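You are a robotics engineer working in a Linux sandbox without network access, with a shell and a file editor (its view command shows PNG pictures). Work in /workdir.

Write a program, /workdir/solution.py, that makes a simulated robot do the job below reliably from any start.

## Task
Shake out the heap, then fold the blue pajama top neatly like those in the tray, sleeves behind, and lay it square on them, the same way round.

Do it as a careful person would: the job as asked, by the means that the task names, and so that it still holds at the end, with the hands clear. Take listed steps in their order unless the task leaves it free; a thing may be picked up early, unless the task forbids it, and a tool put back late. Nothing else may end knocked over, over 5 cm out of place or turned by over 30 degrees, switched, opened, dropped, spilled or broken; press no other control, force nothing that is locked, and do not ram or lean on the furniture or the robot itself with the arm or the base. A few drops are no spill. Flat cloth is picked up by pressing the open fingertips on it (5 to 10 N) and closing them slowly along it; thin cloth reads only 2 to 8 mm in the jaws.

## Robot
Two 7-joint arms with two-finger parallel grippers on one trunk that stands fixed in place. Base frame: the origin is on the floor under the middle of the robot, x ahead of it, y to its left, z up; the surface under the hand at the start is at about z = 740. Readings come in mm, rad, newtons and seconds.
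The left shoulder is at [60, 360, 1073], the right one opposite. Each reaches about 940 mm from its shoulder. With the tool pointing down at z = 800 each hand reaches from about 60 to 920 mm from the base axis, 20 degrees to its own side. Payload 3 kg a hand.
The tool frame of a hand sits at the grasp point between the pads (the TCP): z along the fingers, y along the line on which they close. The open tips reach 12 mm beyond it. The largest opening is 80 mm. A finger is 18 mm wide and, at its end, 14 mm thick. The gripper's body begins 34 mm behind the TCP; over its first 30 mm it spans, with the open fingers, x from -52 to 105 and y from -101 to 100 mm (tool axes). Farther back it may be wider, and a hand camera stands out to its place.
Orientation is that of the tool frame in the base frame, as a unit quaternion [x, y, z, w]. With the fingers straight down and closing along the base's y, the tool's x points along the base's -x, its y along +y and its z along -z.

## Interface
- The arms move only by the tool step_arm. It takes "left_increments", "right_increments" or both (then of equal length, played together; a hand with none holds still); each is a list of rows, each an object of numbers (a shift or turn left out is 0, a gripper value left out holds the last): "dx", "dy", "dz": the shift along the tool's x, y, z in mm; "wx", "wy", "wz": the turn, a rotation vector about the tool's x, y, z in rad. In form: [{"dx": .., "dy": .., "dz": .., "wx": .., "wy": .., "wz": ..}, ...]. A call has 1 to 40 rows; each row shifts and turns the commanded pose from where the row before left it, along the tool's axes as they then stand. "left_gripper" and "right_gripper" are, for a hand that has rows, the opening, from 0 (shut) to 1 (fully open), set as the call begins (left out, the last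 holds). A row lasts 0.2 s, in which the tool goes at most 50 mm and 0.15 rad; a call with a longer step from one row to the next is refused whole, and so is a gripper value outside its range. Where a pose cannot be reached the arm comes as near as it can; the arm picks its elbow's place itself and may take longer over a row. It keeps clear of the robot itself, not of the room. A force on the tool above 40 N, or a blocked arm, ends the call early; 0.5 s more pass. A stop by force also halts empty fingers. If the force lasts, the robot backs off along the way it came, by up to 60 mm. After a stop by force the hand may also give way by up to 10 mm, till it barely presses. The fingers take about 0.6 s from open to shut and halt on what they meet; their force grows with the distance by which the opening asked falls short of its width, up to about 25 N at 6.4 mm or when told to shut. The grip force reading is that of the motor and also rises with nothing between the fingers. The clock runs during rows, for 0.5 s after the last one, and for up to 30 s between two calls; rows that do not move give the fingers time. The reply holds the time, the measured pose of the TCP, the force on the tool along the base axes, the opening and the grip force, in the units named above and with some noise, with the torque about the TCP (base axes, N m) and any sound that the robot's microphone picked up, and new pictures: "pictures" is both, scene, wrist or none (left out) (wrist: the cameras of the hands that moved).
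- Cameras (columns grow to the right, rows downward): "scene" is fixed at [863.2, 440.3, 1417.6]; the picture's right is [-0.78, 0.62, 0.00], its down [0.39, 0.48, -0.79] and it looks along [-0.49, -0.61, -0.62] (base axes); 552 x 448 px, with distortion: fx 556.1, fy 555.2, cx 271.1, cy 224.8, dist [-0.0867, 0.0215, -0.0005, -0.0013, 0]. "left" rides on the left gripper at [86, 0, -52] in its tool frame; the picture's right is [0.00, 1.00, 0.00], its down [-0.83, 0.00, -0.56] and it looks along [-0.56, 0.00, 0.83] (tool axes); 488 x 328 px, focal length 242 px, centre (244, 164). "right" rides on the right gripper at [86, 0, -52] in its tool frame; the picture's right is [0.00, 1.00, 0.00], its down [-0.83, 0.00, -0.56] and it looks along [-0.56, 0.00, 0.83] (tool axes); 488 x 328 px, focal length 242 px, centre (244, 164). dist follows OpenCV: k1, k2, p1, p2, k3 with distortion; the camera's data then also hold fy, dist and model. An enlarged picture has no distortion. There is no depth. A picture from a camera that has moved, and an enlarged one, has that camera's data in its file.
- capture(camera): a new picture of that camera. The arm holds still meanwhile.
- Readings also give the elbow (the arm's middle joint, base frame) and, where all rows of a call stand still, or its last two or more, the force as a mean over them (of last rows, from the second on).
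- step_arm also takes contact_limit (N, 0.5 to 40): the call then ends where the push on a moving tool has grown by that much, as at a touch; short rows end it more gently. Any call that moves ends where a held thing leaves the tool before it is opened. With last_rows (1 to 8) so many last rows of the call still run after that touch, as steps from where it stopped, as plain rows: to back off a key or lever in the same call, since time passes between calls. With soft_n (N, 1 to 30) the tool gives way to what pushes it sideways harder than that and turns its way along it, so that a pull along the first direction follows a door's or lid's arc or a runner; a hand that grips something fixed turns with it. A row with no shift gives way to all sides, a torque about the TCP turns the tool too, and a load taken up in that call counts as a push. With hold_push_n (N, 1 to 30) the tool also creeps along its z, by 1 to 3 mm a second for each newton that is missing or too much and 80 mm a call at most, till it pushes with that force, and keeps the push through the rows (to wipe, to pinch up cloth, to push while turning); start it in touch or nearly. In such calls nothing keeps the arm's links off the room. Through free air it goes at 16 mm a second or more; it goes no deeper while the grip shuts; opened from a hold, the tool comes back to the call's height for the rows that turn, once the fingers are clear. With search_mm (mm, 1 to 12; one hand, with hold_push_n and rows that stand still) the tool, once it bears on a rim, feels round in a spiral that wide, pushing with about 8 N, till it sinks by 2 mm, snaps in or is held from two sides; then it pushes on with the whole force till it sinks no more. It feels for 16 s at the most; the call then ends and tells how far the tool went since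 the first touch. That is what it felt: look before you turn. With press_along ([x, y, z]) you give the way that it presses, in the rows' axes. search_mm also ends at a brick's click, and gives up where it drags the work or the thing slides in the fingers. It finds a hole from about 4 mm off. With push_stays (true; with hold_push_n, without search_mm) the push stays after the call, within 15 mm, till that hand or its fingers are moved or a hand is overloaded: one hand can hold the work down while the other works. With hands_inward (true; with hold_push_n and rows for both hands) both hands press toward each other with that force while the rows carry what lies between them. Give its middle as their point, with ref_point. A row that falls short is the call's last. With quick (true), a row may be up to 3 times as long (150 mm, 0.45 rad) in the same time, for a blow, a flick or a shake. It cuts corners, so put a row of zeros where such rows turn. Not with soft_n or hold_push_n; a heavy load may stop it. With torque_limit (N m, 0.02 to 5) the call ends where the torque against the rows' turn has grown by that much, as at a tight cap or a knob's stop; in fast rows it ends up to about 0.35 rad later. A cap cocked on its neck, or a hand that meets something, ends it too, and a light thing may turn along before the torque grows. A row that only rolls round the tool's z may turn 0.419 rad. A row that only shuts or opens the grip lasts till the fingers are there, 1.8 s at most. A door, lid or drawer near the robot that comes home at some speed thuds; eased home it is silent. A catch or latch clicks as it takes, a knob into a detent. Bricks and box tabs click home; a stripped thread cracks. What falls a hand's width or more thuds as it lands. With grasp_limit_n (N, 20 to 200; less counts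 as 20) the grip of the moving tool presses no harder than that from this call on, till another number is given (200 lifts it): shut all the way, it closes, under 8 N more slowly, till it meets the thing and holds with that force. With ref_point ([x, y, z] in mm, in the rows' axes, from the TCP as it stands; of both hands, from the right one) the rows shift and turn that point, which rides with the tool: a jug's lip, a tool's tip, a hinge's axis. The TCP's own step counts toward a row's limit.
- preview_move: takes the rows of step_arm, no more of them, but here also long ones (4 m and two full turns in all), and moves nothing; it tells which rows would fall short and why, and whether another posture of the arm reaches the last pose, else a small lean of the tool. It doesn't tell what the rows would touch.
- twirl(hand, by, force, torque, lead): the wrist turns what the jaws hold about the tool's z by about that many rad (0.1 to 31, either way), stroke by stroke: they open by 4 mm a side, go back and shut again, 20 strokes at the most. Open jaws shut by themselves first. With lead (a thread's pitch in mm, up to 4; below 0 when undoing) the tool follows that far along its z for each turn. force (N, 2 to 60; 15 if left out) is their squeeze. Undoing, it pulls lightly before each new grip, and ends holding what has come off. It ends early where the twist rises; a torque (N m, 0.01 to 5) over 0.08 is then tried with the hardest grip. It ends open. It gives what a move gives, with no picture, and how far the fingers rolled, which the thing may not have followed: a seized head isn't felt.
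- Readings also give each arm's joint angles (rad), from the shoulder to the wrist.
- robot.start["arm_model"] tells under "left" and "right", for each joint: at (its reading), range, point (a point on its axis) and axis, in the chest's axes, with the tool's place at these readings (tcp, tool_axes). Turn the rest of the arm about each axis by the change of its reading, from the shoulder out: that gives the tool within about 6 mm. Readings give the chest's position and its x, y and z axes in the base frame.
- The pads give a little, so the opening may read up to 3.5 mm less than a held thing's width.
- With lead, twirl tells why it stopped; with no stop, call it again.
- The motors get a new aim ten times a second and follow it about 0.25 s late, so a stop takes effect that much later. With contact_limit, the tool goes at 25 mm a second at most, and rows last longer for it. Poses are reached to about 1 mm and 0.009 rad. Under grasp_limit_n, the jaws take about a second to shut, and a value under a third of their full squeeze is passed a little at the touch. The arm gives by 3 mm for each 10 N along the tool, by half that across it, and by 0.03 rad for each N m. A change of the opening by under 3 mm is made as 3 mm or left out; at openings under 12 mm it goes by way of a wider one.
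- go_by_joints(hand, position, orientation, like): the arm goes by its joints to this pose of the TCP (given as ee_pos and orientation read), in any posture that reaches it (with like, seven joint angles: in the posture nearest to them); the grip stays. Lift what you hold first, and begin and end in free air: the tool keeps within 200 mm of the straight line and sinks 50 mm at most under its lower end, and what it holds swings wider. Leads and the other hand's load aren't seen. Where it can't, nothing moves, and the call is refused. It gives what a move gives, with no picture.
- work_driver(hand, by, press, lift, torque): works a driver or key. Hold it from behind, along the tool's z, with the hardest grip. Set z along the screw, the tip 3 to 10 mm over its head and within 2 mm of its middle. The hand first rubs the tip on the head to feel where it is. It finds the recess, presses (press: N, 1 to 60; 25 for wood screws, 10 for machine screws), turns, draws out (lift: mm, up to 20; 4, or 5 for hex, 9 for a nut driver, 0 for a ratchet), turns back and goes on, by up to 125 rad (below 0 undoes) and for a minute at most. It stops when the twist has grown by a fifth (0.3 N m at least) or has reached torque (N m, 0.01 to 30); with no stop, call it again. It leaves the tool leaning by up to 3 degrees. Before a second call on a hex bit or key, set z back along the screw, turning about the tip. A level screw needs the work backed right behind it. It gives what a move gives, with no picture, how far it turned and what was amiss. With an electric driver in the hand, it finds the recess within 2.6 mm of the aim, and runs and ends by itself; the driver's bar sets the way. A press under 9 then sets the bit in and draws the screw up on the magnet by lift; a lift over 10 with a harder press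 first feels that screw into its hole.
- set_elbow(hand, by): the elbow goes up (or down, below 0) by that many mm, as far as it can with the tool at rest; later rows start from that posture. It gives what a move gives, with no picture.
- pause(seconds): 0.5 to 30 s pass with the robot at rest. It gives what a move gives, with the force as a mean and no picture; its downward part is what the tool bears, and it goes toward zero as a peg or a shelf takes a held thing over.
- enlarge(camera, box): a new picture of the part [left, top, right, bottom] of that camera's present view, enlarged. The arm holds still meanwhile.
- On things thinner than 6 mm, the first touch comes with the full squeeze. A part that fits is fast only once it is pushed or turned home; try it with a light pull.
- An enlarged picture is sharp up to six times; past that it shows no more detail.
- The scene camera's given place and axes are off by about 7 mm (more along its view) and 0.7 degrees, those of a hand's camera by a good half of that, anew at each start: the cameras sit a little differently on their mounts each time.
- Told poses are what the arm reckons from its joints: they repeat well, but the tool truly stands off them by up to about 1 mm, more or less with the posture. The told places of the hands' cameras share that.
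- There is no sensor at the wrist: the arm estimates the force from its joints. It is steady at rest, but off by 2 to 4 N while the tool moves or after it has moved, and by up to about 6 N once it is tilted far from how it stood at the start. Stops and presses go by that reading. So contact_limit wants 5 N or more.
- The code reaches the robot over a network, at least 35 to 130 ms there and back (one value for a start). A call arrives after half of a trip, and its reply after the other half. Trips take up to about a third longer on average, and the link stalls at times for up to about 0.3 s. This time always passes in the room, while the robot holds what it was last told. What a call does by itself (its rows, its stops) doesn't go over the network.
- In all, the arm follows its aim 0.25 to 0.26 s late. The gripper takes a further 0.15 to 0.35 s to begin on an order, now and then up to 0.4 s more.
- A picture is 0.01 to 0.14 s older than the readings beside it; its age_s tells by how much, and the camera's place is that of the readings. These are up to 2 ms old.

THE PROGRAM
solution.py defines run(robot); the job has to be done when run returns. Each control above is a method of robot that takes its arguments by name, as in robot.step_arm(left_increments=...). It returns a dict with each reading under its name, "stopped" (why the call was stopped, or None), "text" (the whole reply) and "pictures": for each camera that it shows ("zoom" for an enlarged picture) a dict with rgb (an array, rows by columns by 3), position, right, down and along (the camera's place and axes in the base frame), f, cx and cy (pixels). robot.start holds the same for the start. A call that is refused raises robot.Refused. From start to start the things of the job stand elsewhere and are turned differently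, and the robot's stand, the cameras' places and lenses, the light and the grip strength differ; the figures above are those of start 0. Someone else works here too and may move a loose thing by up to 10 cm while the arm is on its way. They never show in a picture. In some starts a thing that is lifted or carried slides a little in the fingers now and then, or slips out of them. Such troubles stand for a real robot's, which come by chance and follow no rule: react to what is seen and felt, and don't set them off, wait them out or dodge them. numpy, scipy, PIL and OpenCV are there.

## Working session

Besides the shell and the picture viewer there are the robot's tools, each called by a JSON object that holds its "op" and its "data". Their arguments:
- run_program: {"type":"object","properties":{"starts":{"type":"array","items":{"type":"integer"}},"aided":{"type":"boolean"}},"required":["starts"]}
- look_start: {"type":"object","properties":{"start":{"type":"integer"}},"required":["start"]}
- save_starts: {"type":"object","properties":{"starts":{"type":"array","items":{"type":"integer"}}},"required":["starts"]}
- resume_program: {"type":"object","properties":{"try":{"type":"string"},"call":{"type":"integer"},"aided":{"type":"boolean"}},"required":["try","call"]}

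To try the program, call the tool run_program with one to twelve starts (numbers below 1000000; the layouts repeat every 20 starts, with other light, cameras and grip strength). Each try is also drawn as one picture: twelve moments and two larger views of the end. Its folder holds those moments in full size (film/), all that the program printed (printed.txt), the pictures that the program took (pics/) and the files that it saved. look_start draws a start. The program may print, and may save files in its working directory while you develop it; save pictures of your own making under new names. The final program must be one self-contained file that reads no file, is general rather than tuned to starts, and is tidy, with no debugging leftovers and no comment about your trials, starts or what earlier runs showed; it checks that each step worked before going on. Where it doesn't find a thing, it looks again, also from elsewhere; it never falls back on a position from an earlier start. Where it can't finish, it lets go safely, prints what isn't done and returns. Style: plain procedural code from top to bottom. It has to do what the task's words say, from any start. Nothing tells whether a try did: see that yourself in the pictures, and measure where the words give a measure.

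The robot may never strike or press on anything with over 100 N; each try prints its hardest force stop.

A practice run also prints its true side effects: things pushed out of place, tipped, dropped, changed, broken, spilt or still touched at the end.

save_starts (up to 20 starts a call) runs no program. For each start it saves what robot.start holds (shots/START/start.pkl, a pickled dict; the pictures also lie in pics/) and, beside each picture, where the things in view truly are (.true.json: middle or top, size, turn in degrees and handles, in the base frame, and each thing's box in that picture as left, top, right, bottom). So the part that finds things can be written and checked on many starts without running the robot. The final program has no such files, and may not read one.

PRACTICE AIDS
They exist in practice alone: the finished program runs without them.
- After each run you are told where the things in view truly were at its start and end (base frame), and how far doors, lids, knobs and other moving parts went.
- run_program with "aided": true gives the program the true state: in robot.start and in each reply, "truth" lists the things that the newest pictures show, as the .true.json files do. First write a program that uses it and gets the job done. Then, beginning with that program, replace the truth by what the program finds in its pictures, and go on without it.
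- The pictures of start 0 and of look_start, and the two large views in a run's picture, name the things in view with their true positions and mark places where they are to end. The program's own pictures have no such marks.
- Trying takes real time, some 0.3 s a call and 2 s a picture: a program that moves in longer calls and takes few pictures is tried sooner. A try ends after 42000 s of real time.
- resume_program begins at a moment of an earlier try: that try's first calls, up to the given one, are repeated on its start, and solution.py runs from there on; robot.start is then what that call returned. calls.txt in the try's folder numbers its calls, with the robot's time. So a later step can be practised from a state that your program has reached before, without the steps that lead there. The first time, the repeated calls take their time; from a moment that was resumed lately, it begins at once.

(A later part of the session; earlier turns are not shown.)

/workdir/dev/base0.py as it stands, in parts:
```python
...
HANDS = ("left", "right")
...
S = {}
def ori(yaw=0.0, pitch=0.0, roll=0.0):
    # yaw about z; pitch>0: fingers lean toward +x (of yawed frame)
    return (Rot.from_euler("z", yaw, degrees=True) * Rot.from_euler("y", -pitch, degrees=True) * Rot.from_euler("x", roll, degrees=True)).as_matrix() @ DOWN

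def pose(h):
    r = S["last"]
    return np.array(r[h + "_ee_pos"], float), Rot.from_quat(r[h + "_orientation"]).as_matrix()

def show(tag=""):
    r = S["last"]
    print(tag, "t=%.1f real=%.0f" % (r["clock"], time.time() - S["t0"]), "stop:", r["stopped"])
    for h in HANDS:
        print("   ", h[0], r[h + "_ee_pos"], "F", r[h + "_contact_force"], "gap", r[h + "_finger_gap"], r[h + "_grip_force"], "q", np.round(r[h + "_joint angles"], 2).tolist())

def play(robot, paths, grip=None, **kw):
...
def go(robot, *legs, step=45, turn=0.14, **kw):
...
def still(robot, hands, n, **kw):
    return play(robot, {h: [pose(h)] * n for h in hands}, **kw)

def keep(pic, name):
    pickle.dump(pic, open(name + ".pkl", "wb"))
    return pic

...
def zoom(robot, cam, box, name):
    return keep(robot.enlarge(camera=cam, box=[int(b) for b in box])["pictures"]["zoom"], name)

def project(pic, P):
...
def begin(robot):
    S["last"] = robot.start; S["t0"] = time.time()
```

```bash
cd /workdir; ls -R runs/003_start0; cat runs/003_start0/calls.txt | cut -c1-200; cat > dev/mont.py <<'EOF'
import sys,pickle,glob,numpy as np,cv2
def load(f):
    if f.endswith('.pkl'): return pickle.load(open(f,'rb'))['rgb'][...,::-1].copy()
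    return cv2.imread(f)
def mont(ims,cols,w=None,labels=None):
    if w: ims=[cv2.resize(i,(w,int(i.shape[0]*w/i.shape[1])),interpolation=cv2.INTER_AREA if w<i.shape[1] else cv2.INTER_CUBIC) for i in ims]
    H=max(i.shape[0] for i in ims); W=max(i.shape[1] for i in ims)
    cols=min(cols,len(ims))
    M=np.zeros((H*((len(ims)+cols-1)//cols),W*cols,3),np.uint8)
    for k,i in enumerate(ims):
        y,x=H*(k//cols),W*(k%cols); M[y:y+i.shape[0],x:x+i.shape[1]]=i
        if labels: cv2.putText(M,labels[k],(x+3,y+13),0,0.45,(0,255,255),1,cv2.LINE_AA)
    return M
if __name__=='__main__':
    cols=int(sys.argv[1]); w=int(sys.argv[2]); fs=sys.argv[3:]
    cv2.imwrite('/tmp/m.png',mont([load(f) for f in fs],cols,w,[f.split('/')[-1][:-4] for f in fs]))
EOF
cd runs/003_start0; python3 ../../dev/mont.py 3 0 pics/00[1-9]*.png pics/01*.png
```

```text
runs/003_start0:
calls.txt
film
film.png
full.pkl
left0.pkl
leftz.pkl
pics
printed.txt
right0.pkl
rightz.pkl
solution.py
sz.pkl

runs/003_start0/film:
00_0s.png
01_0s.png
02_7s.png
03_7s.png
04_7s.png
05_7s.png
06_15s.png
07_15s.png
08_15s.png
09_15s.png
10_15s.png
11_15s.png

runs/003_start0/pics:
000_left.json
000_left.png
000_right.json
000_right.png
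000_scene.json
000_scene.png
002_left.json
002_left.png
003_zoom.json
003_zoom.png
004_right.json
004_right.png
005_zoom.json
005_zoom.png
006_zoom.json
006_zoom.png
007_zoom.json
007_zoom.png
012_left.json
012_left.png
012_right.json
012_right.png
012_scene.json
012_scene.png
1 2.3 s step_arm
2 2.4 s capture
3 2.4 s enlarge
4 2.5 s capture
5 2.5 s enlarge
6 2.6 s enlarge
7 2.6 s enlarge
8 5.0 s step_arm
9 7.1 s step_arm
10 11.1 s step_arm
11 14.8 s step_arm
```

View /tmp/m.png

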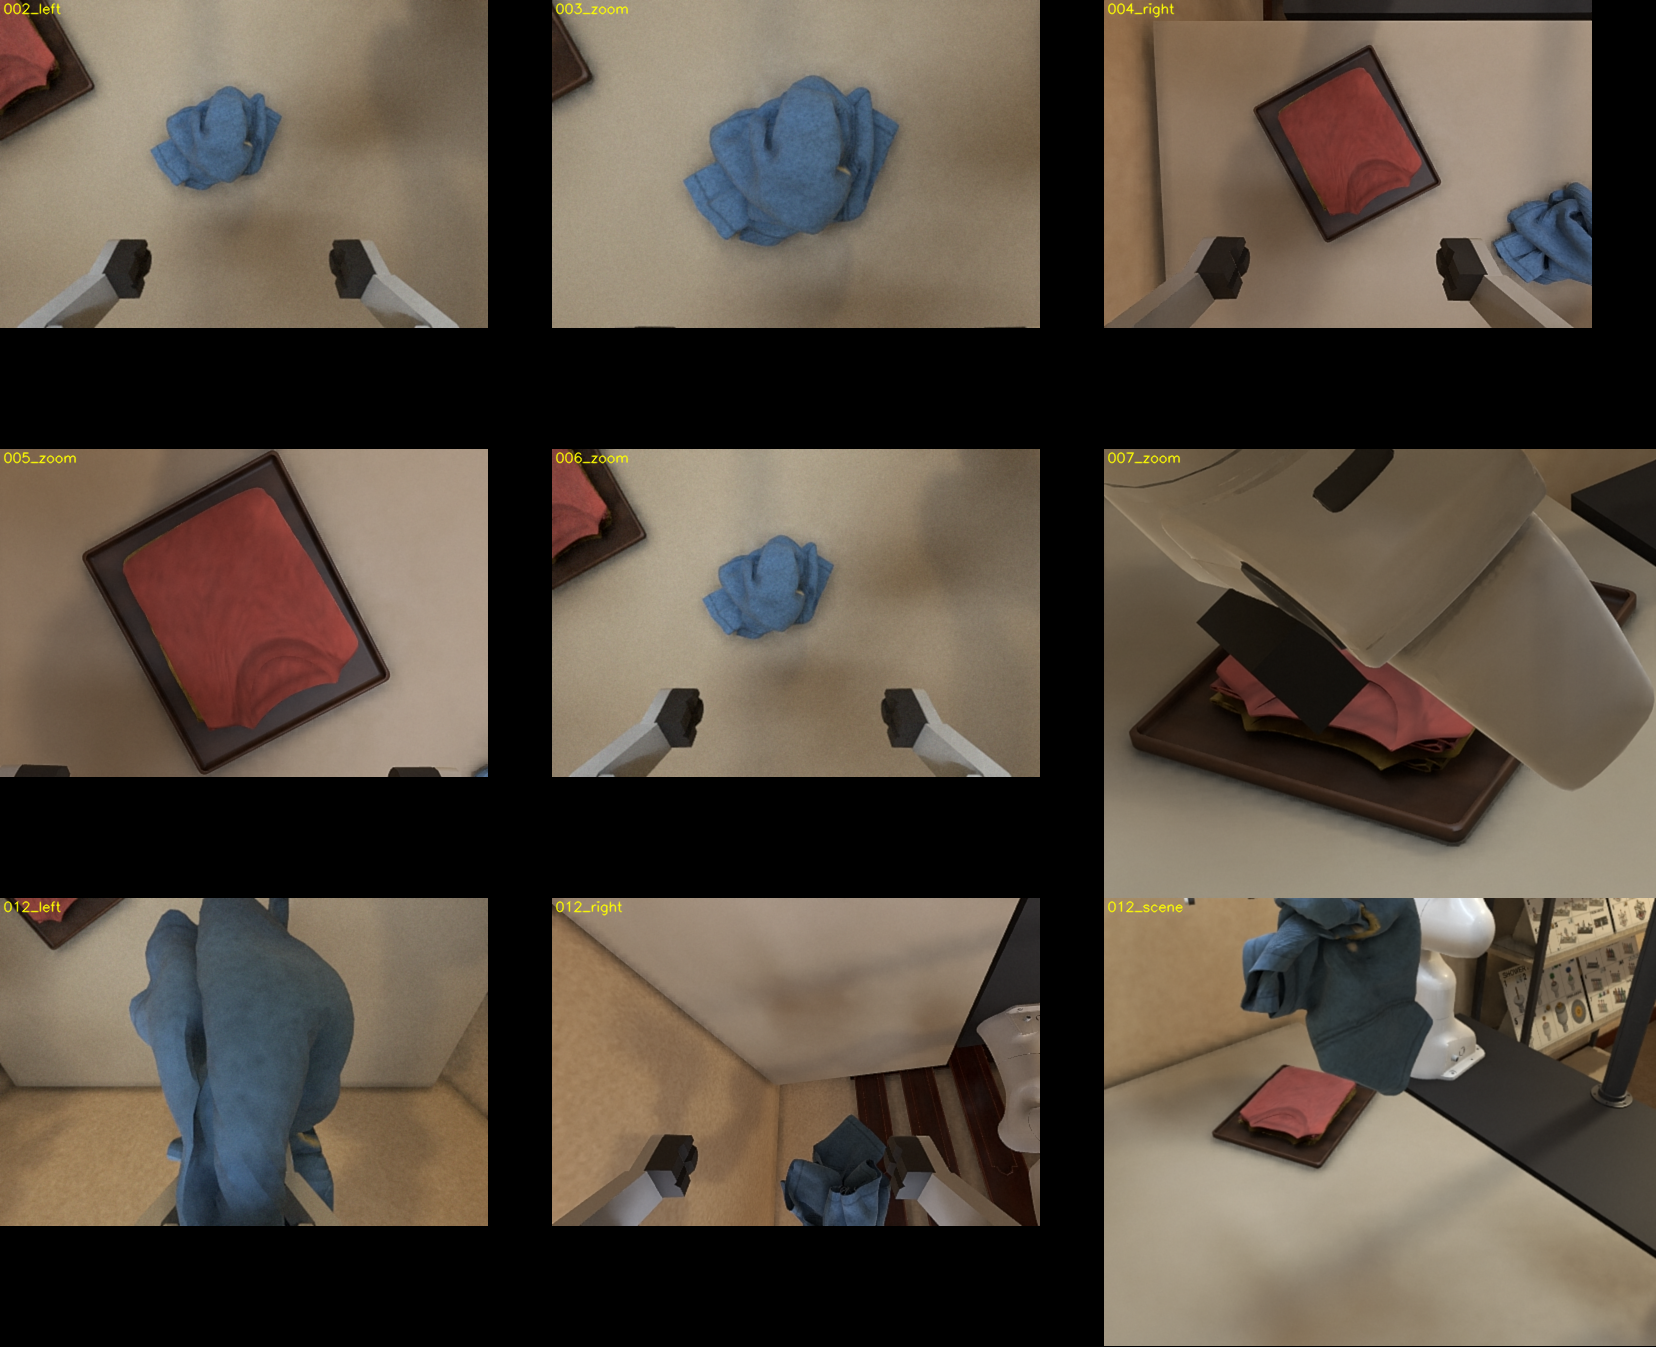

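View /workdir/runs/003_start0/film.png

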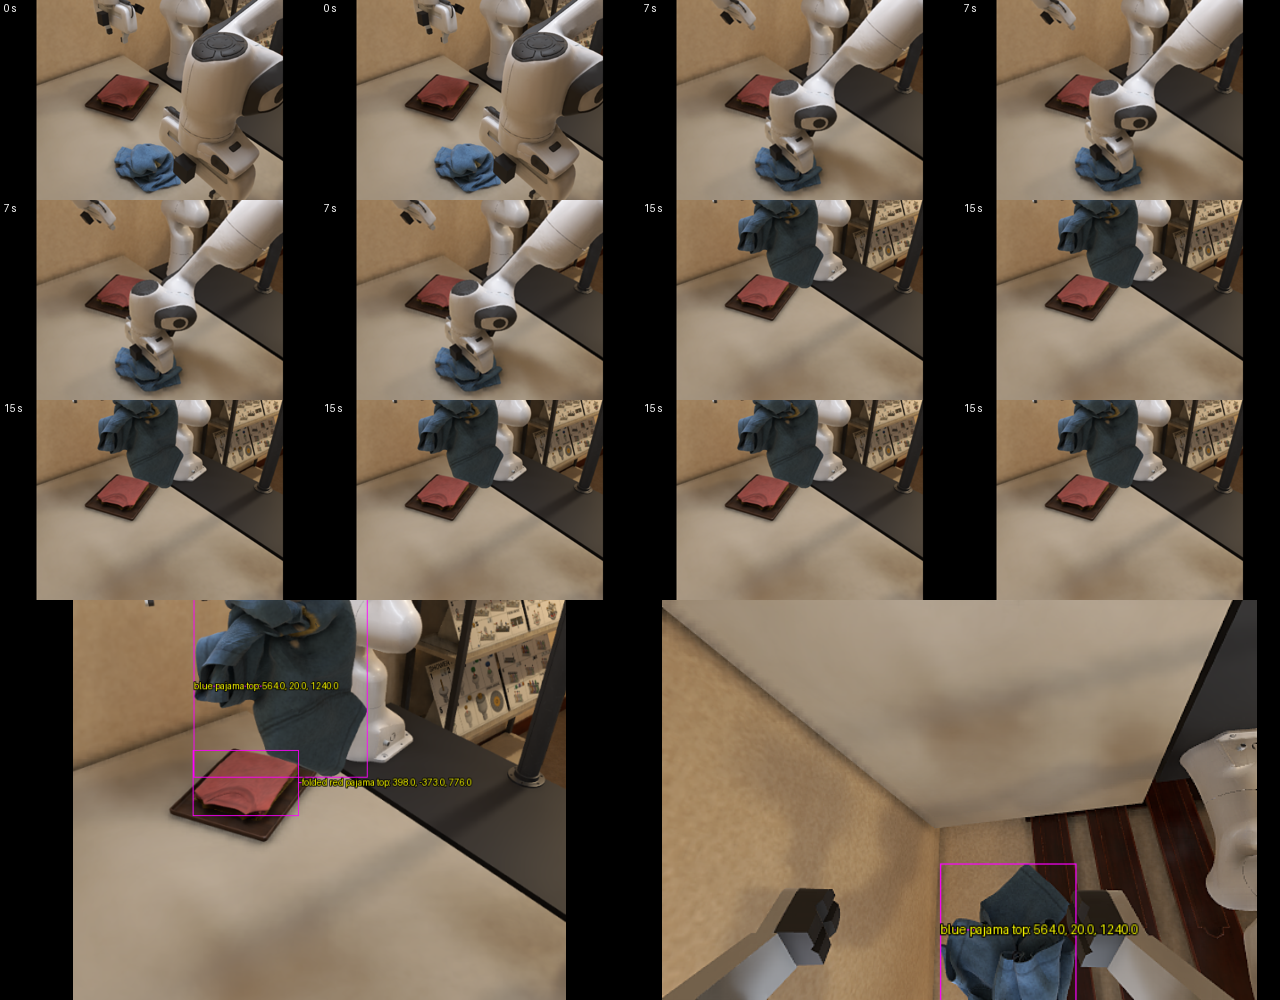

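```bash
cd /workdir; python3 - <<'EOF'
import pickle
L={i:pickle.load(open(f'shots/{i}/start.pkl','rb'))['pictures']['scene']['position'].round().tolist() for i in range(20)}
open('dev/base0.py','a').write(f'''
CAMS = {L}
def which(robot):
    p = robot.start["pictures"]["scene"]["position"]
    return min(CAMS, key=lambda i: np.linalg.norm(p - CAMS[i]))

def truth(r=None):
    r = r or S["last"]
    for t in r.get("truth") or []:
        if t["name"].startswith("blue"): return t

def descend(robot, tg, z0=800, **kw):
    go(robot, {{h: ([p[0], p[1], z0], R) for h, (p, R) in tg.items()}}, **kw)
''')
EOF
cat > dev/e2.py <<'EOF'
def run(robot):
    begin(robot); k = which(robot)
    t = truth(); c = np.array(t["centre"]); oc = np.array(t["own_corners"])
    pr, pl = oc[2], oc[3]
    u = (pl - pr); u[2] = 0; u /= np.linalg.norm(u)
    a = np.degrees(np.arctan2(u[1], u[0])) - 90
    pr = pr + 8 * u; pl = pl - 2 * u
    Rl, Rr = ori(a - 90, 15), ori(a + 90, 15)
    op = {0: .6, 3: .8, 6: .4, 13: .6}[k]
    go(robot, {"left": ([*(pl + 40 * u)[:2], 880], Rl), "right": ([*(pr - 40 * u)[:2], 880], Rr)}, grip={"left": op, "right": op}, pictures="both"); show("above")
    go(robot, {"left": ([*pl[:2], 760], Rl), "right": ([*pr[:2], 760], Rr)}, step=30); show("near")
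    still(robot, HANDS, 3, hold_push_n=7, pictures="wrist"); show("pressed")
    still(robot, HANDS, 1, hold_push_n=7, grip={"left": 0, "right": 0}, pictures="wrist"); show("shut")
    go(robot, {"left": ([*pl[:2], 900], Rl), "right": ([*pr[:2], 900], Rr)}, {"left": ([560, 250, 1250], ori(-90, 30)), "right": ([560, -130, 1250], ori(90, 30))}, pictures="both"); show("up"); print(truth())
    go(robot, {"left": ([560, 290, 1250], None), "right": ([560, -170, 1250], None)}, step=10, pictures="both"); show("wide"); print(truth())
    P = {h: pose(h) for h in HANDS}
    play(robot, {h: [(P[h][0] + d, P[h][1]) for d in ([0,0,80],[0,0,-30],[0,0,80],[0,0,-30],[0,0,0])] for h in HANDS}, quick=True, pictures="both"); show("shaken"); print(truth())
EOF
cat dev/base0.py dev/e2.py > solution.py
```

```text
(no output)
```

{"op": "run_program", "data": {"starts": [0,3,6,13], "aided": true}}

```text
start 0: the program ran to its end; ended at 15 s after 7 calls; force stops 0; side effects: pajama top is still touched; picture: runs/004_start0/film.png
truly, at the start (base frame, mm): blue pajama top middle [562.0, 17.0, 772.0], its own corners (two of the hem, then the upper outer ends) [[484.0, 33.0, 741.0], [557.0, 22.0, 741.0], [585.0, -91.0, 741.0], [528.0, 105.0, 741.0]], the middle of its top edge [638.0, -26.0, 745.0], 20% lying open; folded red pajama top middle [398.0, -373.0, 776.0], turned -61.0 degrees; folded yellow pajama top middle [401.0, -385.0, 755.0], turned -63.0 degrees; valet tray middle [400.0, -378.0, 747.0], turned -62.0 degrees
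truly, at the end (base frame, mm): blue pajama top middle [553.0, 77.0, 1172.0], its own corners (two of the hem, then the upper outer ends) [[540.0, 218.0, 983.0], [529.0, -69.0, 995.0], [558.0, -177.0, 1239.0], [561.0, 288.0, 1240.0]], the middle of its top edge [568.0, 64.0, 1159.0], 17% lying open
8.9, 102.4, 759.8] F [0.8, 0.5, -1.6] gap 48.0 0.1 q [0.18, 0.58, 0.32, 2.33, 0.32, 0.09, -1.18]
    r [582.2, -82.9, 760.8] F [0.0, -1.9, -1.1] gap 48.0 0.1 q [0.25, 0.66, 0.21, 2.04, 0.32, 0.43, -1.73]
pressed t=6.2 real=17 stop: None
    l [529.8, 100.2, 756.1] F [0.5, 1.2, 6.7] gap 48.0 0.1 q [0.18, 0.59, 0.32, 2.31, 0.32, 0.09, -1.18]
    r [583.0, -81.6, 756.3] F [-0.5, -2.7, 8.0] gap 47.7 0.1 q [0.25, 0.68, 0.21, 2.04, 0.32, 0.42, -1.73]
shut t=9.1 real=56 stop: None
    l [529.6, 100.0, 756.1] F [-0.9, -0.4, 8.9] gap 5.6 15.7 q [0.18, 0.59, 0.32, 2.32, 0.32, 0.08, -1.18]
    r [582.6, -81.0, 756.1] F [2.1, -0.3, 7.4] gap 4.9 25.8 q [0.25, 0.68, 0.21, 2.03, 0.32, 0.42, -1.73]
up t=12.3 real=103 stop: None
    l [561.0, 249.7, 1247.0] F [-0.3, -0.9, -2.1] gap 5.5 15.4 q [-0.06, -0.19, 0.07, 1.89, 0.54, 1.45, -1.62]
    r [562.8, -130.4, 1247.0] F [1.9, -0.5, -1.1] gap 4.8 25.1 q [0.09, -0.13, 0.16, 1.85, 0.54, 1.33, -1.43]
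{'name': 'blue pajama top', 'centre': [560.0, 75.0, 1159.0], 'corners': [[559.0, -152.0, 1239.0], [564.0, 266.0, 1235.0], [553.0, 272.0, 1239.0], [552.0, -147.0, 1238.0]], 'top_z': 1258.0, 'own_corners': [[548.0, 219.0, 972.0], [553.0, -76.0, 995.0], [561.0, -140.0, 1238.0], [562.0, 252.0, 1240.0]], 'lies_open': 0.16, 'neck': [569.0, 69.0, 1132.0]}
wide t=13.8 real=127 stop: None
    l [559.8, 286.9, 1248.7] F [-1.7, -7.9, -1.3] gap 5.5 14.8 q [-0.08, -0.19, 0.03, 1.88, 0.53, 1.5, -1.68]
    r [558.4, -166.4, 1248.9] F [2.4, 6.4, 0.0] gap 4.8 25.4 q [0.06, -0.17, 0.12, 1.88, 0.55, 1.36, -1.48]
{'name': 'blue pajama top', 'centre': [554.0, 78.0, 1174.0], 'corners': [[555.0, -187.0, 1241.0], [563.0, 303.0, 1236.0], [549.0, 305.0, 1243.0], [548.0, -183.0, 1240.0]], 'top_z': 1260.0, 'own_corners': [[543.0, 213.0, 986.0], [537.0, -66.0, 999.0], [557.0, -176.0, 1240.0], [560.0, 289.0, 1241.0]], 'lies_open': 0.14, 'neck': [554.0, 66.0, 1159.0]}
shaken t=15.5 real=152 stop: None
    l [560.2, 286.7, 1247.3] F [-0.2, -7.2, -1.8] gap 5.5 15.2 q [-0.06, -0.19, 0.01, 1.88, 0.52, 1.49, -1.68]
    r [559.6, -167.2, 1247.8] F [1.7, 5.9, -3.6] gap 4.8 25.5 q [0.08, -0.17, 0.11, 1.88, 0.55, 1.36, -1.48]
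{'name': 'blue pajama top', 'centre': [553.0, 77.0, 1172.0], 'corners': [[563.0, 302.0, 1235.0], [554.0, 310.0, 1239.0], [549.0, -184.0, 1239.0], [556.0, -188.0, 1240.0]], 'top_z': 1258.0, 'own_corners': [[543.0, 216.0, 984.0], [529.0, -68.0, 996.0], [558.0, -177.0, 1239.0], [561.0, 288.0, 1240.0]], 'lies_open': 0.16, 'neck': [563.0, 65.0, 1158.0]}

start 3: the program ran to its end; ended at 16 s after 7 calls; force stops 0; side effects: pajama top is still touched; picture: runs/004_start3/film.png
truly, at the start (base frame, mm): blue pajama top middle [686.0, -84.0, 772.0], its own corners (two of the hem, then the upper outer ends) [[609.0, -66.0, 741.0], [681.0, -79.0, 741.0], [707.0, -192.0, 741.0], [655.0, 5.0, 741.0]], the middle of its top edge [761.0, -129.0, 745.0], 20% lying open; folded red pajama top middle [436.0, -448.0, 776.0], turned -90.0 degrees; valet tray middle [435.0, -453.0, 747.0], turned -91.0 degrees
truly, at the end (base frame, mm): blue pajama top middle [556.0, 77.0, 1181.0], its own corners (two of the hem, then the upper outer ends) [[542.0, 215.0, 993.0], [532.0, -62.0, 1006.0], [559.0, -180.0, 1234.0], [562.0, 288.0, 1247.0]], the middle of its top edge [574.0, 65.0, 1168.0], 17% lying open
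, 3.7, 760.0] F [-0.9, 0.5, -0.6] gap 64.0 0.1 q [0.27, 0.87, 0.27, 1.72, -0.01, 0.4, -0.87]
    r [704.4, -184.4, 760.2] F [0.1, -0.1, 0.7] gap 64.0 0.0 q [-0.02, 0.85, 0.27, 1.68, 0.1, 0.66, -1.74]
pressed t=6.1 real=15 stop: None
    l [656.7, 1.2, 755.5] F [-1.0, 1.2, 9.7] gap 64.0 0.1 q [0.27, 0.88, 0.27, 1.7, -0.01, 0.41, -0.87]
    r [704.5, -183.1, 756.1] F [0.2, -0.1, 1.7] gap 64.0 0.0 q [-0.02, 0.86, 0.27, 1.67, 0.09, 0.65, -1.73]
shut t=8.9 real=51 stop: None
    l [656.7, 0.7, 755.7] F [-3.8, 1.5, 7.2] gap 5.4 43.1 q [0.27, 0.88, 0.27, 1.7, -0.01, 0.4, -0.87]
    r [704.2, -182.0, 755.6] F [-1.1, 0.5, 7.2] gap 4.8 43.0 q [-0.02, 0.86, 0.27, 1.68, 0.09, 0.64, -1.73]
up t=12.3 real=100 stop: None
    l [560.2, 247.9, 1246.8] F [-1.7, -2.4, -2.2] gap 5.4 42.5 q [-0.26, -0.2, 0.26, 1.89, 0.57, 1.46, -1.64]
    r [561.7, -129.8, 1246.8] F [0.5, 2.0, -1.1] gap 4.8 43.0 q [-0.16, -0.15, 0.39, 1.86, 0.58, 1.34, -1.46]
{'name': 'blue pajama top', 'centre': [551.0, 75.0, 1167.0], 'corners': [[563.0, -149.0, 1245.0], [561.0, 266.0, 1247.0], [554.0, 267.0, 1239.0], [553.0, -147.0, 1239.0]], 'top_z': 1264.0, 'own_corners': [[543.0, 213.0, 980.0], [527.0, -42.0, 1009.0], [561.0, -143.0, 1232.0], [561.0, 249.0, 1246.0]], 'lies_open': 0.18, 'neck': [564.0, 68.0, 1135.0]}
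wide t=13.9 real=122 stop: None
    l [559.6, 286.4, 1249.0] F [0.2, -8.8, -2.3] gap 5.4 43.3 q [-0.29, -0.19, 0.21, 1.88, 0.56, 1.51, -1.7]
    r [559.0, -166.1, 1249.4] F [2.0, 11.1, -0.3] gap 4.8 42.5 q [-0.18, -0.18, 0.34, 1.87, 0.59, 1.39, -1.52]
{'name': 'blue pajama top', 'centre': [556.0, 76.0, 1182.0], 'corners': [[560.0, -185.0, 1248.0], [561.0, 304.0, 1249.0], [554.0, 305.0, 1241.0], [550.0, -183.0, 1242.0]], 'top_z': 1264.0, 'own_corners': [[551.0, 209.0, 996.0], [542.0, -63.0, 1009.0], [558.0, -180.0, 1235.0], [561.0, 287.0, 1248.0]], 'lies_open': 0.13, 'neck': [557.0, 66.0, 1165.0]}
shaken t=15.5 real=144 stop: None
    l [561.1, 287.2, 1247.4] F [0.2, -11.1, -1.6] gap 5.4 42.7 q [-0.25, -0.19, 0.18, 1.88, 0.55, 1.51, -1.7]
    r [560.0, -166.7, 1248.2] F [-0.1, 10.1, -1.2] gap 4.8 43.1 q [-0.15, -0.17, 0.31, 1.87, 0.58, 1.38, -1.51]
{'name': 'blue pajama top', 'centre': [556.0, 77.0, 1181.0], 'corners': [[562.0, 305.0, 1247.0], [555.0, 306.0, 1239.0], [551.0, -184.0, 1242.0], [561.0, -185.0, 1247.0]], 'top_z': 1263.0, 'own_corners': [[544.0, 216.0, 994.0], [531.0, -64.0, 1007.0], [559.0, -180.0, 1234.0], [562.0, 288.0, 1247.0]], 'lies_open': 0.16, 'neck': [570.0, 65.0, 1166.0]}

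start 6: the program ran to its end; ended at 18 s after 7 calls; force stops 0; side effects: pajama top is still touched; picture: runs/004_start6/film.png
truly, at the start (base frame, mm): blue pajama top middle [651.0, 21.0, 772.0], its own corners (two of the hem, then the upper outer ends) [[576.0, 47.0, 741.0], [646.0, 27.0, 741.0], [660.0, -89.0, 741.0], [629.0, 113.0, 741.0]], the middle of its top edge [721.0, -31.0, 745.0], 21% lying open; folded red pajama top middle [475.0, -322.0, 776.0], turned -95.0 degrees; folded yellow pajama top middle [473.0, -335.0, 755.0], turned -97.0 degrees; valet tray middle [473.0, -327.0, 747.0], turned -96.0 degrees
truly, at the end (base frame, mm): blue pajama top middle [555.0, 88.0, 1164.0], its own corners (two of the hem, then the upper outer ends) [[538.0, 232.0, 974.0], [526.0, -57.0, 979.0], [561.0, -170.0, 1238.0], [562.0, 288.0, 1219.0]], the middle of its top edge [564.0, 79.0, 1151.0], 17% lying open
ne
    l [628.4, 110.0, 761.2] F [1.1, -0.2, 0.4] gap 31.6 0.0 q [0.16, 0.71, 0.24, 1.99, 0.23, 0.34, -1.3]
    r [659.0, -81.2, 760.2] F [-1.0, 0.1, 1.6] gap 32.0 0.0 q [0.16, 0.81, 0.26, 1.78, 0.14, 0.52, -1.51]
pressed t=6.1 real=15 stop: None
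    l [629.2, 109.0, 756.8] F [-0.8, 3.7, 7.2] gap 31.6 0.0 q [0.16, 0.72, 0.24, 1.98, 0.23, 0.33, -1.3]
    r [658.5, -80.6, 758.0] F [-0.5, -1.5, 5.4] gap 32.0 0.1 q [0.16, 0.82, 0.26, 1.78, 0.14, 0.52, -1.51]
shut t=11.7 real=100 stop: None
    l [629.8, 108.3, 756.7] F [0.3, 0.5, 7.1] gap 4.3 22.0 q [0.16, 0.73, 0.24, 1.98, 0.23, 0.34, -1.3]
    r [659.5, -79.8, 757.7] F [0.8, -0.8, 7.1] gap 4.3 5.8 q [0.17, 0.82, 0.26, 1.77, 0.14, 0.52, -1.5]
up t=14.9 real=144 stop: None
    l [559.8, 251.8, 1246.0] F [-0.7, 2.1, -0.6] gap 3.9 22.1 q [-0.14, -0.19, 0.14, 1.9, 0.56, 1.46, -1.64]
    r [561.5, -130.0, 1247.0] F [-0.8, 0.6, 0.2] gap 4.3 5.5 q [-0.07, -0.14, 0.31, 1.85, 0.57, 1.33, -1.44]
{'name': 'blue pajama top', 'centre': [554.0, 86.0, 1144.0], 'corners': [[580.0, -127.0, 1215.0], [562.0, 266.0, 1229.0], [551.0, 271.0, 1230.0], [555.0, -146.0, 1234.0]], 'top_z': 1252.0, 'own_corners': [[551.0, 248.0, 970.0], [542.0, -54.0, 957.0], [562.0, -132.0, 1235.0], [562.0, 250.0, 1218.0]], 'lies_open': 0.17, 'neck': [557.0, 78.0, 1121.0]}
wide t=16.6 real=162 stop: None
    l [560.1, 288.2, 1248.9] F [2.4, -3.9, -1.2] gap 3.9 22.0 q [-0.16, -0.19, 0.09, 1.88, 0.54, 1.5, -1.7]
    r [559.9, -167.6, 1249.8] F [-0.4, 4.0, -1.2] gap 4.3 5.2 q [-0.1, -0.17, 0.26, 1.87, 0.57, 1.38, -1.5]
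{'name': 'blue pajama top', 'centre': [556.0, 89.0, 1165.0], 'corners': [[560.0, -182.0, 1243.0], [561.0, 302.0, 1232.0], [551.0, 307.0, 1233.0], [554.0, -184.0, 1238.0]], 'top_z': 1259.0, 'own_corners': [[550.0, 229.0, 978.0], [538.0, -51.0, 980.0], [560.0, -169.0, 1239.0], [560.0, 286.0, 1219.0]], 'lies_open': 0.14, 'neck': [560.0, 80.0, 1152.0]}
shaken t=18.2 real=216 stop: None
    l [561.1, 288.6, 1247.6] F [1.4, -2.5, -1.8] gap 3.9 22.0 q [-0.14, -0.18, 0.07, 1.88, 0.54, 1.5, -1.69]
    r [561.1, -169.3, 1249.1] F [-0.9, 5.2, -0.5] gap 4.3 4.9 q [-0.07, -0.17, 0.23, 1.87, 0.57, 1.38, -1.5]
{'name': 'blue pajama top', 'centre': [554.0, 88.0, 1164.0], 'corners': [[562.0, 303.0, 1231.0], [552.0, 307.0, 1233.0], [555.0, -185.0, 1237.0], [561.0, -183.0, 1242.0]], 'top_z': 1257.0, 'own_corners': [[543.0, 234.0, 975.0], [527.0, -55.0, 980.0], [561.0, -170.0, 1238.0], [562.0, 288.0, 1219.0]], 'lies_open': 0.15, 'neck': [551.0, 79.0, 1152.0]}

start 13: the program ran to its end; ended at 16 s after 7 calls; force stops 0; side effects: pajama top is still touched; picture: runs/004_start13/film.png
truly, at the start (base frame, mm): blue pajama top middle [656.0, -139.0, 772.0], its own corners (two of the hem, then the upper outer ends) [[577.0, -146.0, 741.0], [649.0, -135.0, 741.0], [709.0, -235.0, 741.0], [598.0, -64.0, 741.0]], the middle of its top edge [740.0, -159.0, 745.0], 20% lying open; folded red pajama top middle [455.0, -400.0, 776.0], turned -85.0 degrees; valet tray middle [454.0, -405.0, 747.0], turned -86.0 degrees
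truly, at the end (base frame, mm): blue pajama top middle [555.0, 75.0, 1177.0], its own corners (two of the hem, then the upper outer ends) [[540.0, 212.0, 988.0], [528.0, -70.0, 1004.0], [560.0, -177.0, 1242.0], [562.0, 287.0, 1243.0]], the middle of its top edge [568.0, 64.0, 1163.0], 18% lying open
4, -65.0, 760.7] F [-1.3, 0.2, 0.6] gap 48.0 0.1 q [0.44, 0.83, 0.22, 1.8, -0.2, 0.29, -0.25]
    r [705.2, -227.3, 760.7] F [0.2, -2.0, 0.2] gap 48.0 0.0 q [-0.04, 0.86, 0.22, 1.63, 0.1, 0.78, -2.1]
pressed t=6.5 real=18 stop: None
    l [600.3, -65.5, 755.8] F [-0.9, 0.0, 4.7] gap 48.0 0.0 q [0.44, 0.85, 0.22, 1.79, -0.2, 0.28, -0.25]
    r [704.7, -227.1, 756.8] F [-0.2, -3.2, 6.2] gap 48.0 0.0 q [-0.04, 0.86, 0.22, 1.64, 0.1, 0.76, -2.1]
shut t=9.3 real=60 stop: None
    l [600.7, -66.6, 755.4] F [-0.9, -1.9, 7.2] gap 5.0 29.5 q [0.44, 0.85, 0.21, 1.78, -0.2, 0.28, -0.24]
    r [704.9, -226.4, 756.8] F [0.3, -1.5, 7.5] gap 4.7 44.3 q [-0.04, 0.86, 0.22, 1.64, 0.09, 0.77, -2.1]
up t=12.8 real=115 stop: None
    l [560.3, 249.7, 1247.1] F [-1.0, -1.2, -1.9] gap 4.7 28.1 q [-0.25, -0.2, 0.25, 1.9, 0.58, 1.47, -1.65]
    r [561.3, -131.8, 1247.1] F [-1.0, -0.4, -0.6] gap 4.7 44.0 q [-0.11, -0.15, 0.34, 1.86, 0.58, 1.33, -1.45]
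{'name': 'blue pajama top', 'centre': [556.0, 73.0, 1160.0], 'corners': [[561.0, -151.0, 1244.0], [556.0, 270.0, 1239.0], [551.0, 265.0, 1242.0], [557.0, -152.0, 1240.0]], 'top_z': 1258.0, 'own_corners': [[543.0, 210.0, 971.0], [534.0, -71.0, 998.0], [561.0, -141.0, 1240.0], [561.0, 248.0, 1242.0]], 'lies_open': 0.18, 'neck': [567.0, 66.0, 1134.0]}
wide t=14.4 real=136 stop: None
    l [560.7, 288.3, 1248.4] F [0.3, -7.8, -0.8] gap 4.7 28.8 q [-0.28, -0.19, 0.2, 1.88, 0.56, 1.51, -1.71]
    r [558.5, -167.6, 1250.1] F [-0.2, 7.2, -0.5] gap 4.7 43.7 q [-0.13, -0.18, 0.3, 1.88, 0.59, 1.38, -1.51]
{'name': 'blue pajama top', 'centre': [556.0, 75.0, 1178.0], 'corners': [[559.0, -187.0, 1247.0], [556.0, 309.0, 1241.0], [551.0, 304.0, 1243.0], [554.0, -188.0, 1243.0]], 'top_z': 1262.0, 'own_corners': [[548.0, 207.0, 989.0], [547.0, -70.0, 1006.0], [559.0, -177.0, 1243.0], [561.0, 287.0, 1244.0]], 'lies_open': 0.13, 'neck': [554.0, 65.0, 1162.0]}
shaken t=16.0 real=164 stop: None
    l [561.6, 288.3, 1247.4] F [0.9, -7.9, -0.9] gap 4.7 28.9 q [-0.24, -0.19, 0.16, 1.88, 0.56, 1.51, -1.7]
    r [560.0, -167.9, 1249.5] F [-0.7, 7.4, -0.3] gap 4.7 43.5 q [-0.1, -0.18, 0.26, 1.88, 0.58, 1.38, -1.51]
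{'name': 'blue pajama top', 'centre': [555.0, 75.0, 1177.0], 'corners': [[566.0, 301.0, 1236.0], [557.0, 309.0, 1240.0], [555.0, -188.0, 1243.0], [560.0, -187.0, 1247.0]], 'top_z': 1261.0, 'own_corners': [[542.0, 211.0, 988.0], [528.0, -70.0, 1004.0], [560.0, -177.0, 1242.0], [562.0, 287.0, 1243.0]], 'lies_open': 0.17, 'neck': [564.0, 64.0, 1162.0]}
```

```bash
cd /workdir; ls runs
```

```text
002_start7
003_start0
004_start0
004_start13
004_start3
004_start6
```

```bash
cd /workdir/runs; ls -l --time-style=full-iso 004_*/calls.txt; ls 004_start0/pics | grep png | tr '\n' ' '; python3 ../dev/mont.py 4 400 004_start0/pics/00[458]*.png 004_start3/pics/008_scene.png
```

```text
-rw-r--r-- 1 agent agent 122 1970-01-01 00:00:00.000000000 +0000 004_start0/calls.txt
-rw-r--r-- 1 agent agent 122 1970-01-01 00:00:00.000000000 +0000 004_start13/calls.txt
-rw-r--r-- 1 agent agent 122 1970-01-01 00:00:00.000000000 +0000 004_start3/calls.txt
-rw-r--r-- 1 agent agent 123 1970-01-01 00:00:00.000000000 +0000 004_start6/calls.txt
000_left.png 000_right.png 000_scene.png 001_left.png 001_right.png 001_scene.png 003_left.png 003_right.png 004_left.png 004_right.png 006_left.png 006_right.png 006_scene.png 007_left.png 007_right.png 007_scene.png 008_left.png 008_right.png 008_scene.png 
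```

View /tmp/m.png

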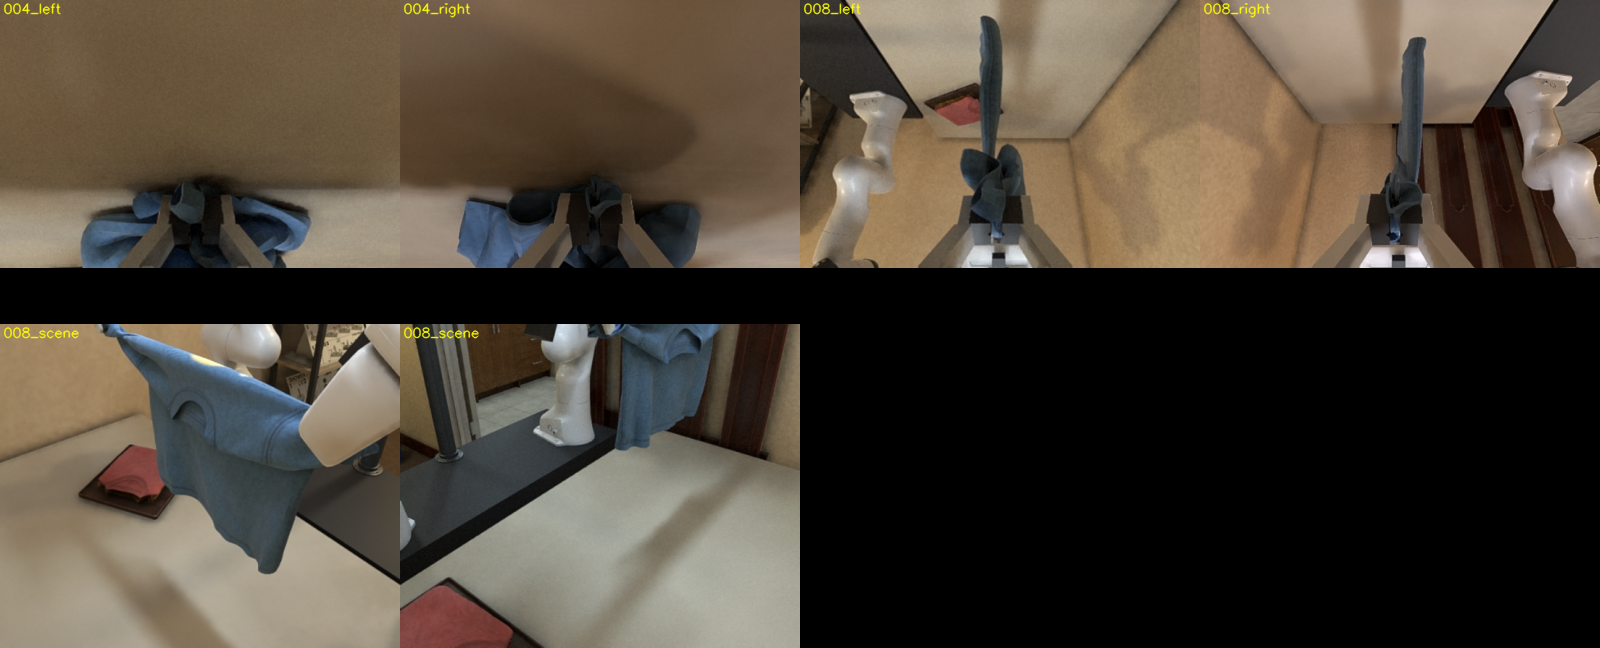

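```bash
cd /workdir; cat >> dev/base0.py <<'EOF'

def ortho(pic, x0, x1, y0, y1, res, z=742):
    xs = np.arange(x0, x1, res); ys = np.arange(y0, y1, res)
    Y, X = np.meshgrid(ys, xs)
    P = np.stack([X, Y, np.full_like(X, z)], -1).astype(float)
    uv = project(pic, P).astype(np.float32)
    d = P - pic["position"]
    uv[(d @ pic["along"]) < 0.5 * np.linalg.norm(d, axis=-1)] = -10
    return cv2.remap(pic["rgb"], uv[..., 0], uv[..., 1], cv2.INTER_LINEAR)

import builtins
def print(*a):
    builtins.print(*a, file=open("log.txt", "a"))
EOF
cat > dev/tab.py <<'EOF'
import sys; sys.path.insert(0,'/workdir/dev')
from base0 import *; from mont import mont
ims=[]
for i in [0,7,8,12,14,16,19,1,10,4]:
    s=pickle.load(open(f'/workdir/shots/{i}/start.pkl','rb'))
    M=None
    for c in ['scene','left','right']:
        o=ortho(s['pictures'][c],100,1400,-1000,1000,5.)
        M=o if M is None else np.where((M.sum(-1)>0)[...,None],M,o)
    M=M[...,::-1].copy()
    for x in range(200,1400,100): cv2.line(M,(0,(x-100)//5),(400,(x-100)//5),(0,255,0) if x%500==0 else (90,120,90),1)
    for y in range(-1000,1000,500): cv2.line(M,((y+1000)//5,0),((y+1000)//5,260),(0,255,0),1)
    ims.append(M)
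cv2.imwrite('/tmp/m.png',mont(ims,4,None,[str(i) for i in [0,7,8,12,14,16,19,1,10,4]]))
EOF
python3 dev/tab.py
cat > dev/e3.py <<'EOF'
def both(c, half, yaw=0, pitch=20, roll=0):
    c = np.array(c, float); u = np.array([-np.sin(np.radians(yaw)), np.cos(np.radians(yaw)), 0])
    T = Rot.from_rotvec(u * np.radians(roll)).as_matrix()
    return {"left": (c + half * u, T @ ori(yaw - 90, pitch)), "right": (c - half * u, T @ ori(yaw + 90, pitch))}

def look(robot, name, c=(560, 80)):
    go(robot, {"left": ([c[0] + 30, c[1] + 130, 1120], ori(0, -30)), "right": ([c[0] + 30, c[1] - 130, 1120], ori(0, -30))}, grip={"left": 1, "right": 1}, pictures="wrist")
    print(name, truth())
    for h in HANDS:
        p = keep(S["last"]["pictures"][h], name + h[0])
        u, v = project(p, [*c, 740])
        zoom(robot, h, [u - 150, v - 110, u + 150, v + 110], name + h[0] + "z")

def run(robot):
    begin(robot)
    go(robot, both([740, 80, 1060], 222), both([740, 80, 1000], 222))
    go(robot, both([700, 80, 930], 222), both([470, 80, 765], 222), step=30); show("laid")
    still(robot, HANDS, 1, grip={"left": .5, "right": .5}); show("open")
    go(robot, both([470, 80, 860], 260))
    look(robot, "a")
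    t = truth(); oc = np.array(t["own_corners"]); pl, pr = oc[0], oc[1]
    c = (pl + pr) / 2; u = pl - pr; half = np.linalg.norm(u) / 2 - 15; a = np.degrees(np.arctan2(u[1], u[0])) - 90
    c[0] -= 8
    go(robot, both([*c[:2], 800], half, a, 15), both([*c[:2], 758], half, a, 15), grip={"left": .6, "right": .6}); show("near")
    still(robot, HANDS, 2, hold_push_n=7, pictures="wrist"); show("pressed")
    still(robot, HANDS, 1, hold_push_n=7, grip={"left": 0, "right": 0}, pictures="wrist"); show("shut")
    go(robot, both([*c[:2], 800], half, a, 15), both([550, 80, 1100], half, 0, 20), both([400, 80, 1200], half + 5, 0, 20), pictures="both"); show("up"); print(truth())
    go(robot, both([400, 80, 1100], half), both([440, 80, 1020], half), both([760, 80, 765], half), step=30); show("laid")
    still(robot, HANDS, 1, grip={"left": .5, "right": .5}); show("open")
    go(robot, both([760, 80, 860], half + 30))
    look(robot, "b")
EOF
cat dev/base0.py dev/e3.py > solution.py
```

```text
(no output)
```

View /tmp/m.png

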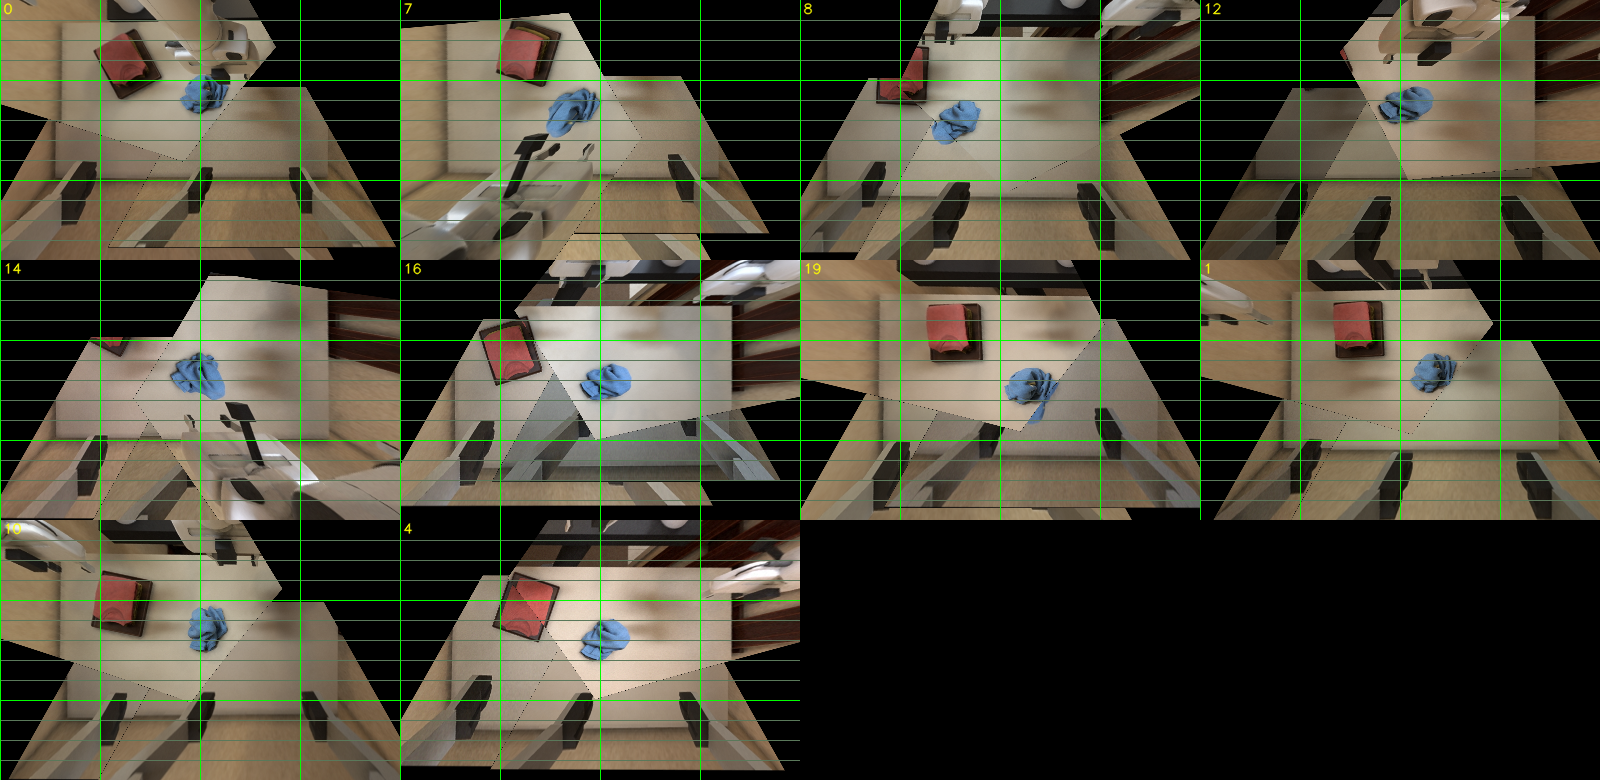

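{"op": "resume_program", "data": {"try": "004_start0", "call": 7, "aided": true}}

```text
start 0: the program ran to its end; ended at 51 s after 17 calls; force stops 0; side effects: none; picture: runs/005_start0/film.png
truly, at the start (base frame, mm): blue pajama top middle [562.0, 17.0, 772.0], its own corners (two of the hem, then the upper outer ends) [[484.0, 33.0, 741.0], [557.0, 22.0, 741.0], [585.0, -91.0, 741.0], [528.0, 105.0, 741.0]], the middle of its top edge [638.0, -26.0, 745.0], 20% lying open; folded red pajama top middle [398.0, -373.0, 776.0], turned -61.0 degrees; folded yellow pajama top middle [401.0, -385.0, 755.0], turned -63.0 degrees; valet tray middle [400.0, -378.0, 747.0], turned -62.0 degrees
truly, at the end (base frame, mm): blue pajama top middle [592.0, 27.0, 746.0], its own corners (two of the hem, then the upper outer ends) [[775.0, 222.0, 742.0], [759.0, -66.0, 747.0], [498.0, -122.0, 747.0], [464.0, 223.0, 744.0]], the middle of its top edge [413.0, -11.0, 742.0], 84% lying open
```

```bash
cd /workdir/runs/005_start0; grep -v '^    [lr]' log.txt | cut -c1-100; grep -A2 shut log.txt | cut -c1-80; python3 ../../dev/mont.py 2 760 alz.pkl blz.pkl
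```

```text
laid t=20.8 real=55 stop: None
open t=22.6 real=71 stop: None
a {'name': 'blue pajama top', 'centre': [532.0, 44.0, 749.0], 'corners': [[698.0, -69.0, 750.0], [67
near t=30.9 real=87 stop: None
pressed t=31.8 real=93 stop: None
shut t=34.2 real=111 stop: None
up t=38.3 real=140 stop: None
{'name': 'blue pajama top', 'centre': [407.0, 32.0, 1013.0], 'corners': [[425.0, 231.0, 880.0], [402
laid t=43.9 real=183 stop: None
open t=45.8 real=203 stop: None
b {'name': 'blue pajama top', 'centre': [592.0, 27.0, 746.0], 'corners': [[775.0, 222.0, 742.0], [45
shut t=34.2 real=111 stop: None
    l [668.0, 224.2, 755.7] F [-2.1, -2.2, 7.5] gap 3.6 25.0 q [-0.27, 0.8, 0.45
    r [671.6, -29.8, 757.1] F [0.4, -2.2, 6.8] gap 4.6 24.9 q [0.05, 0.94, 0.46,
```

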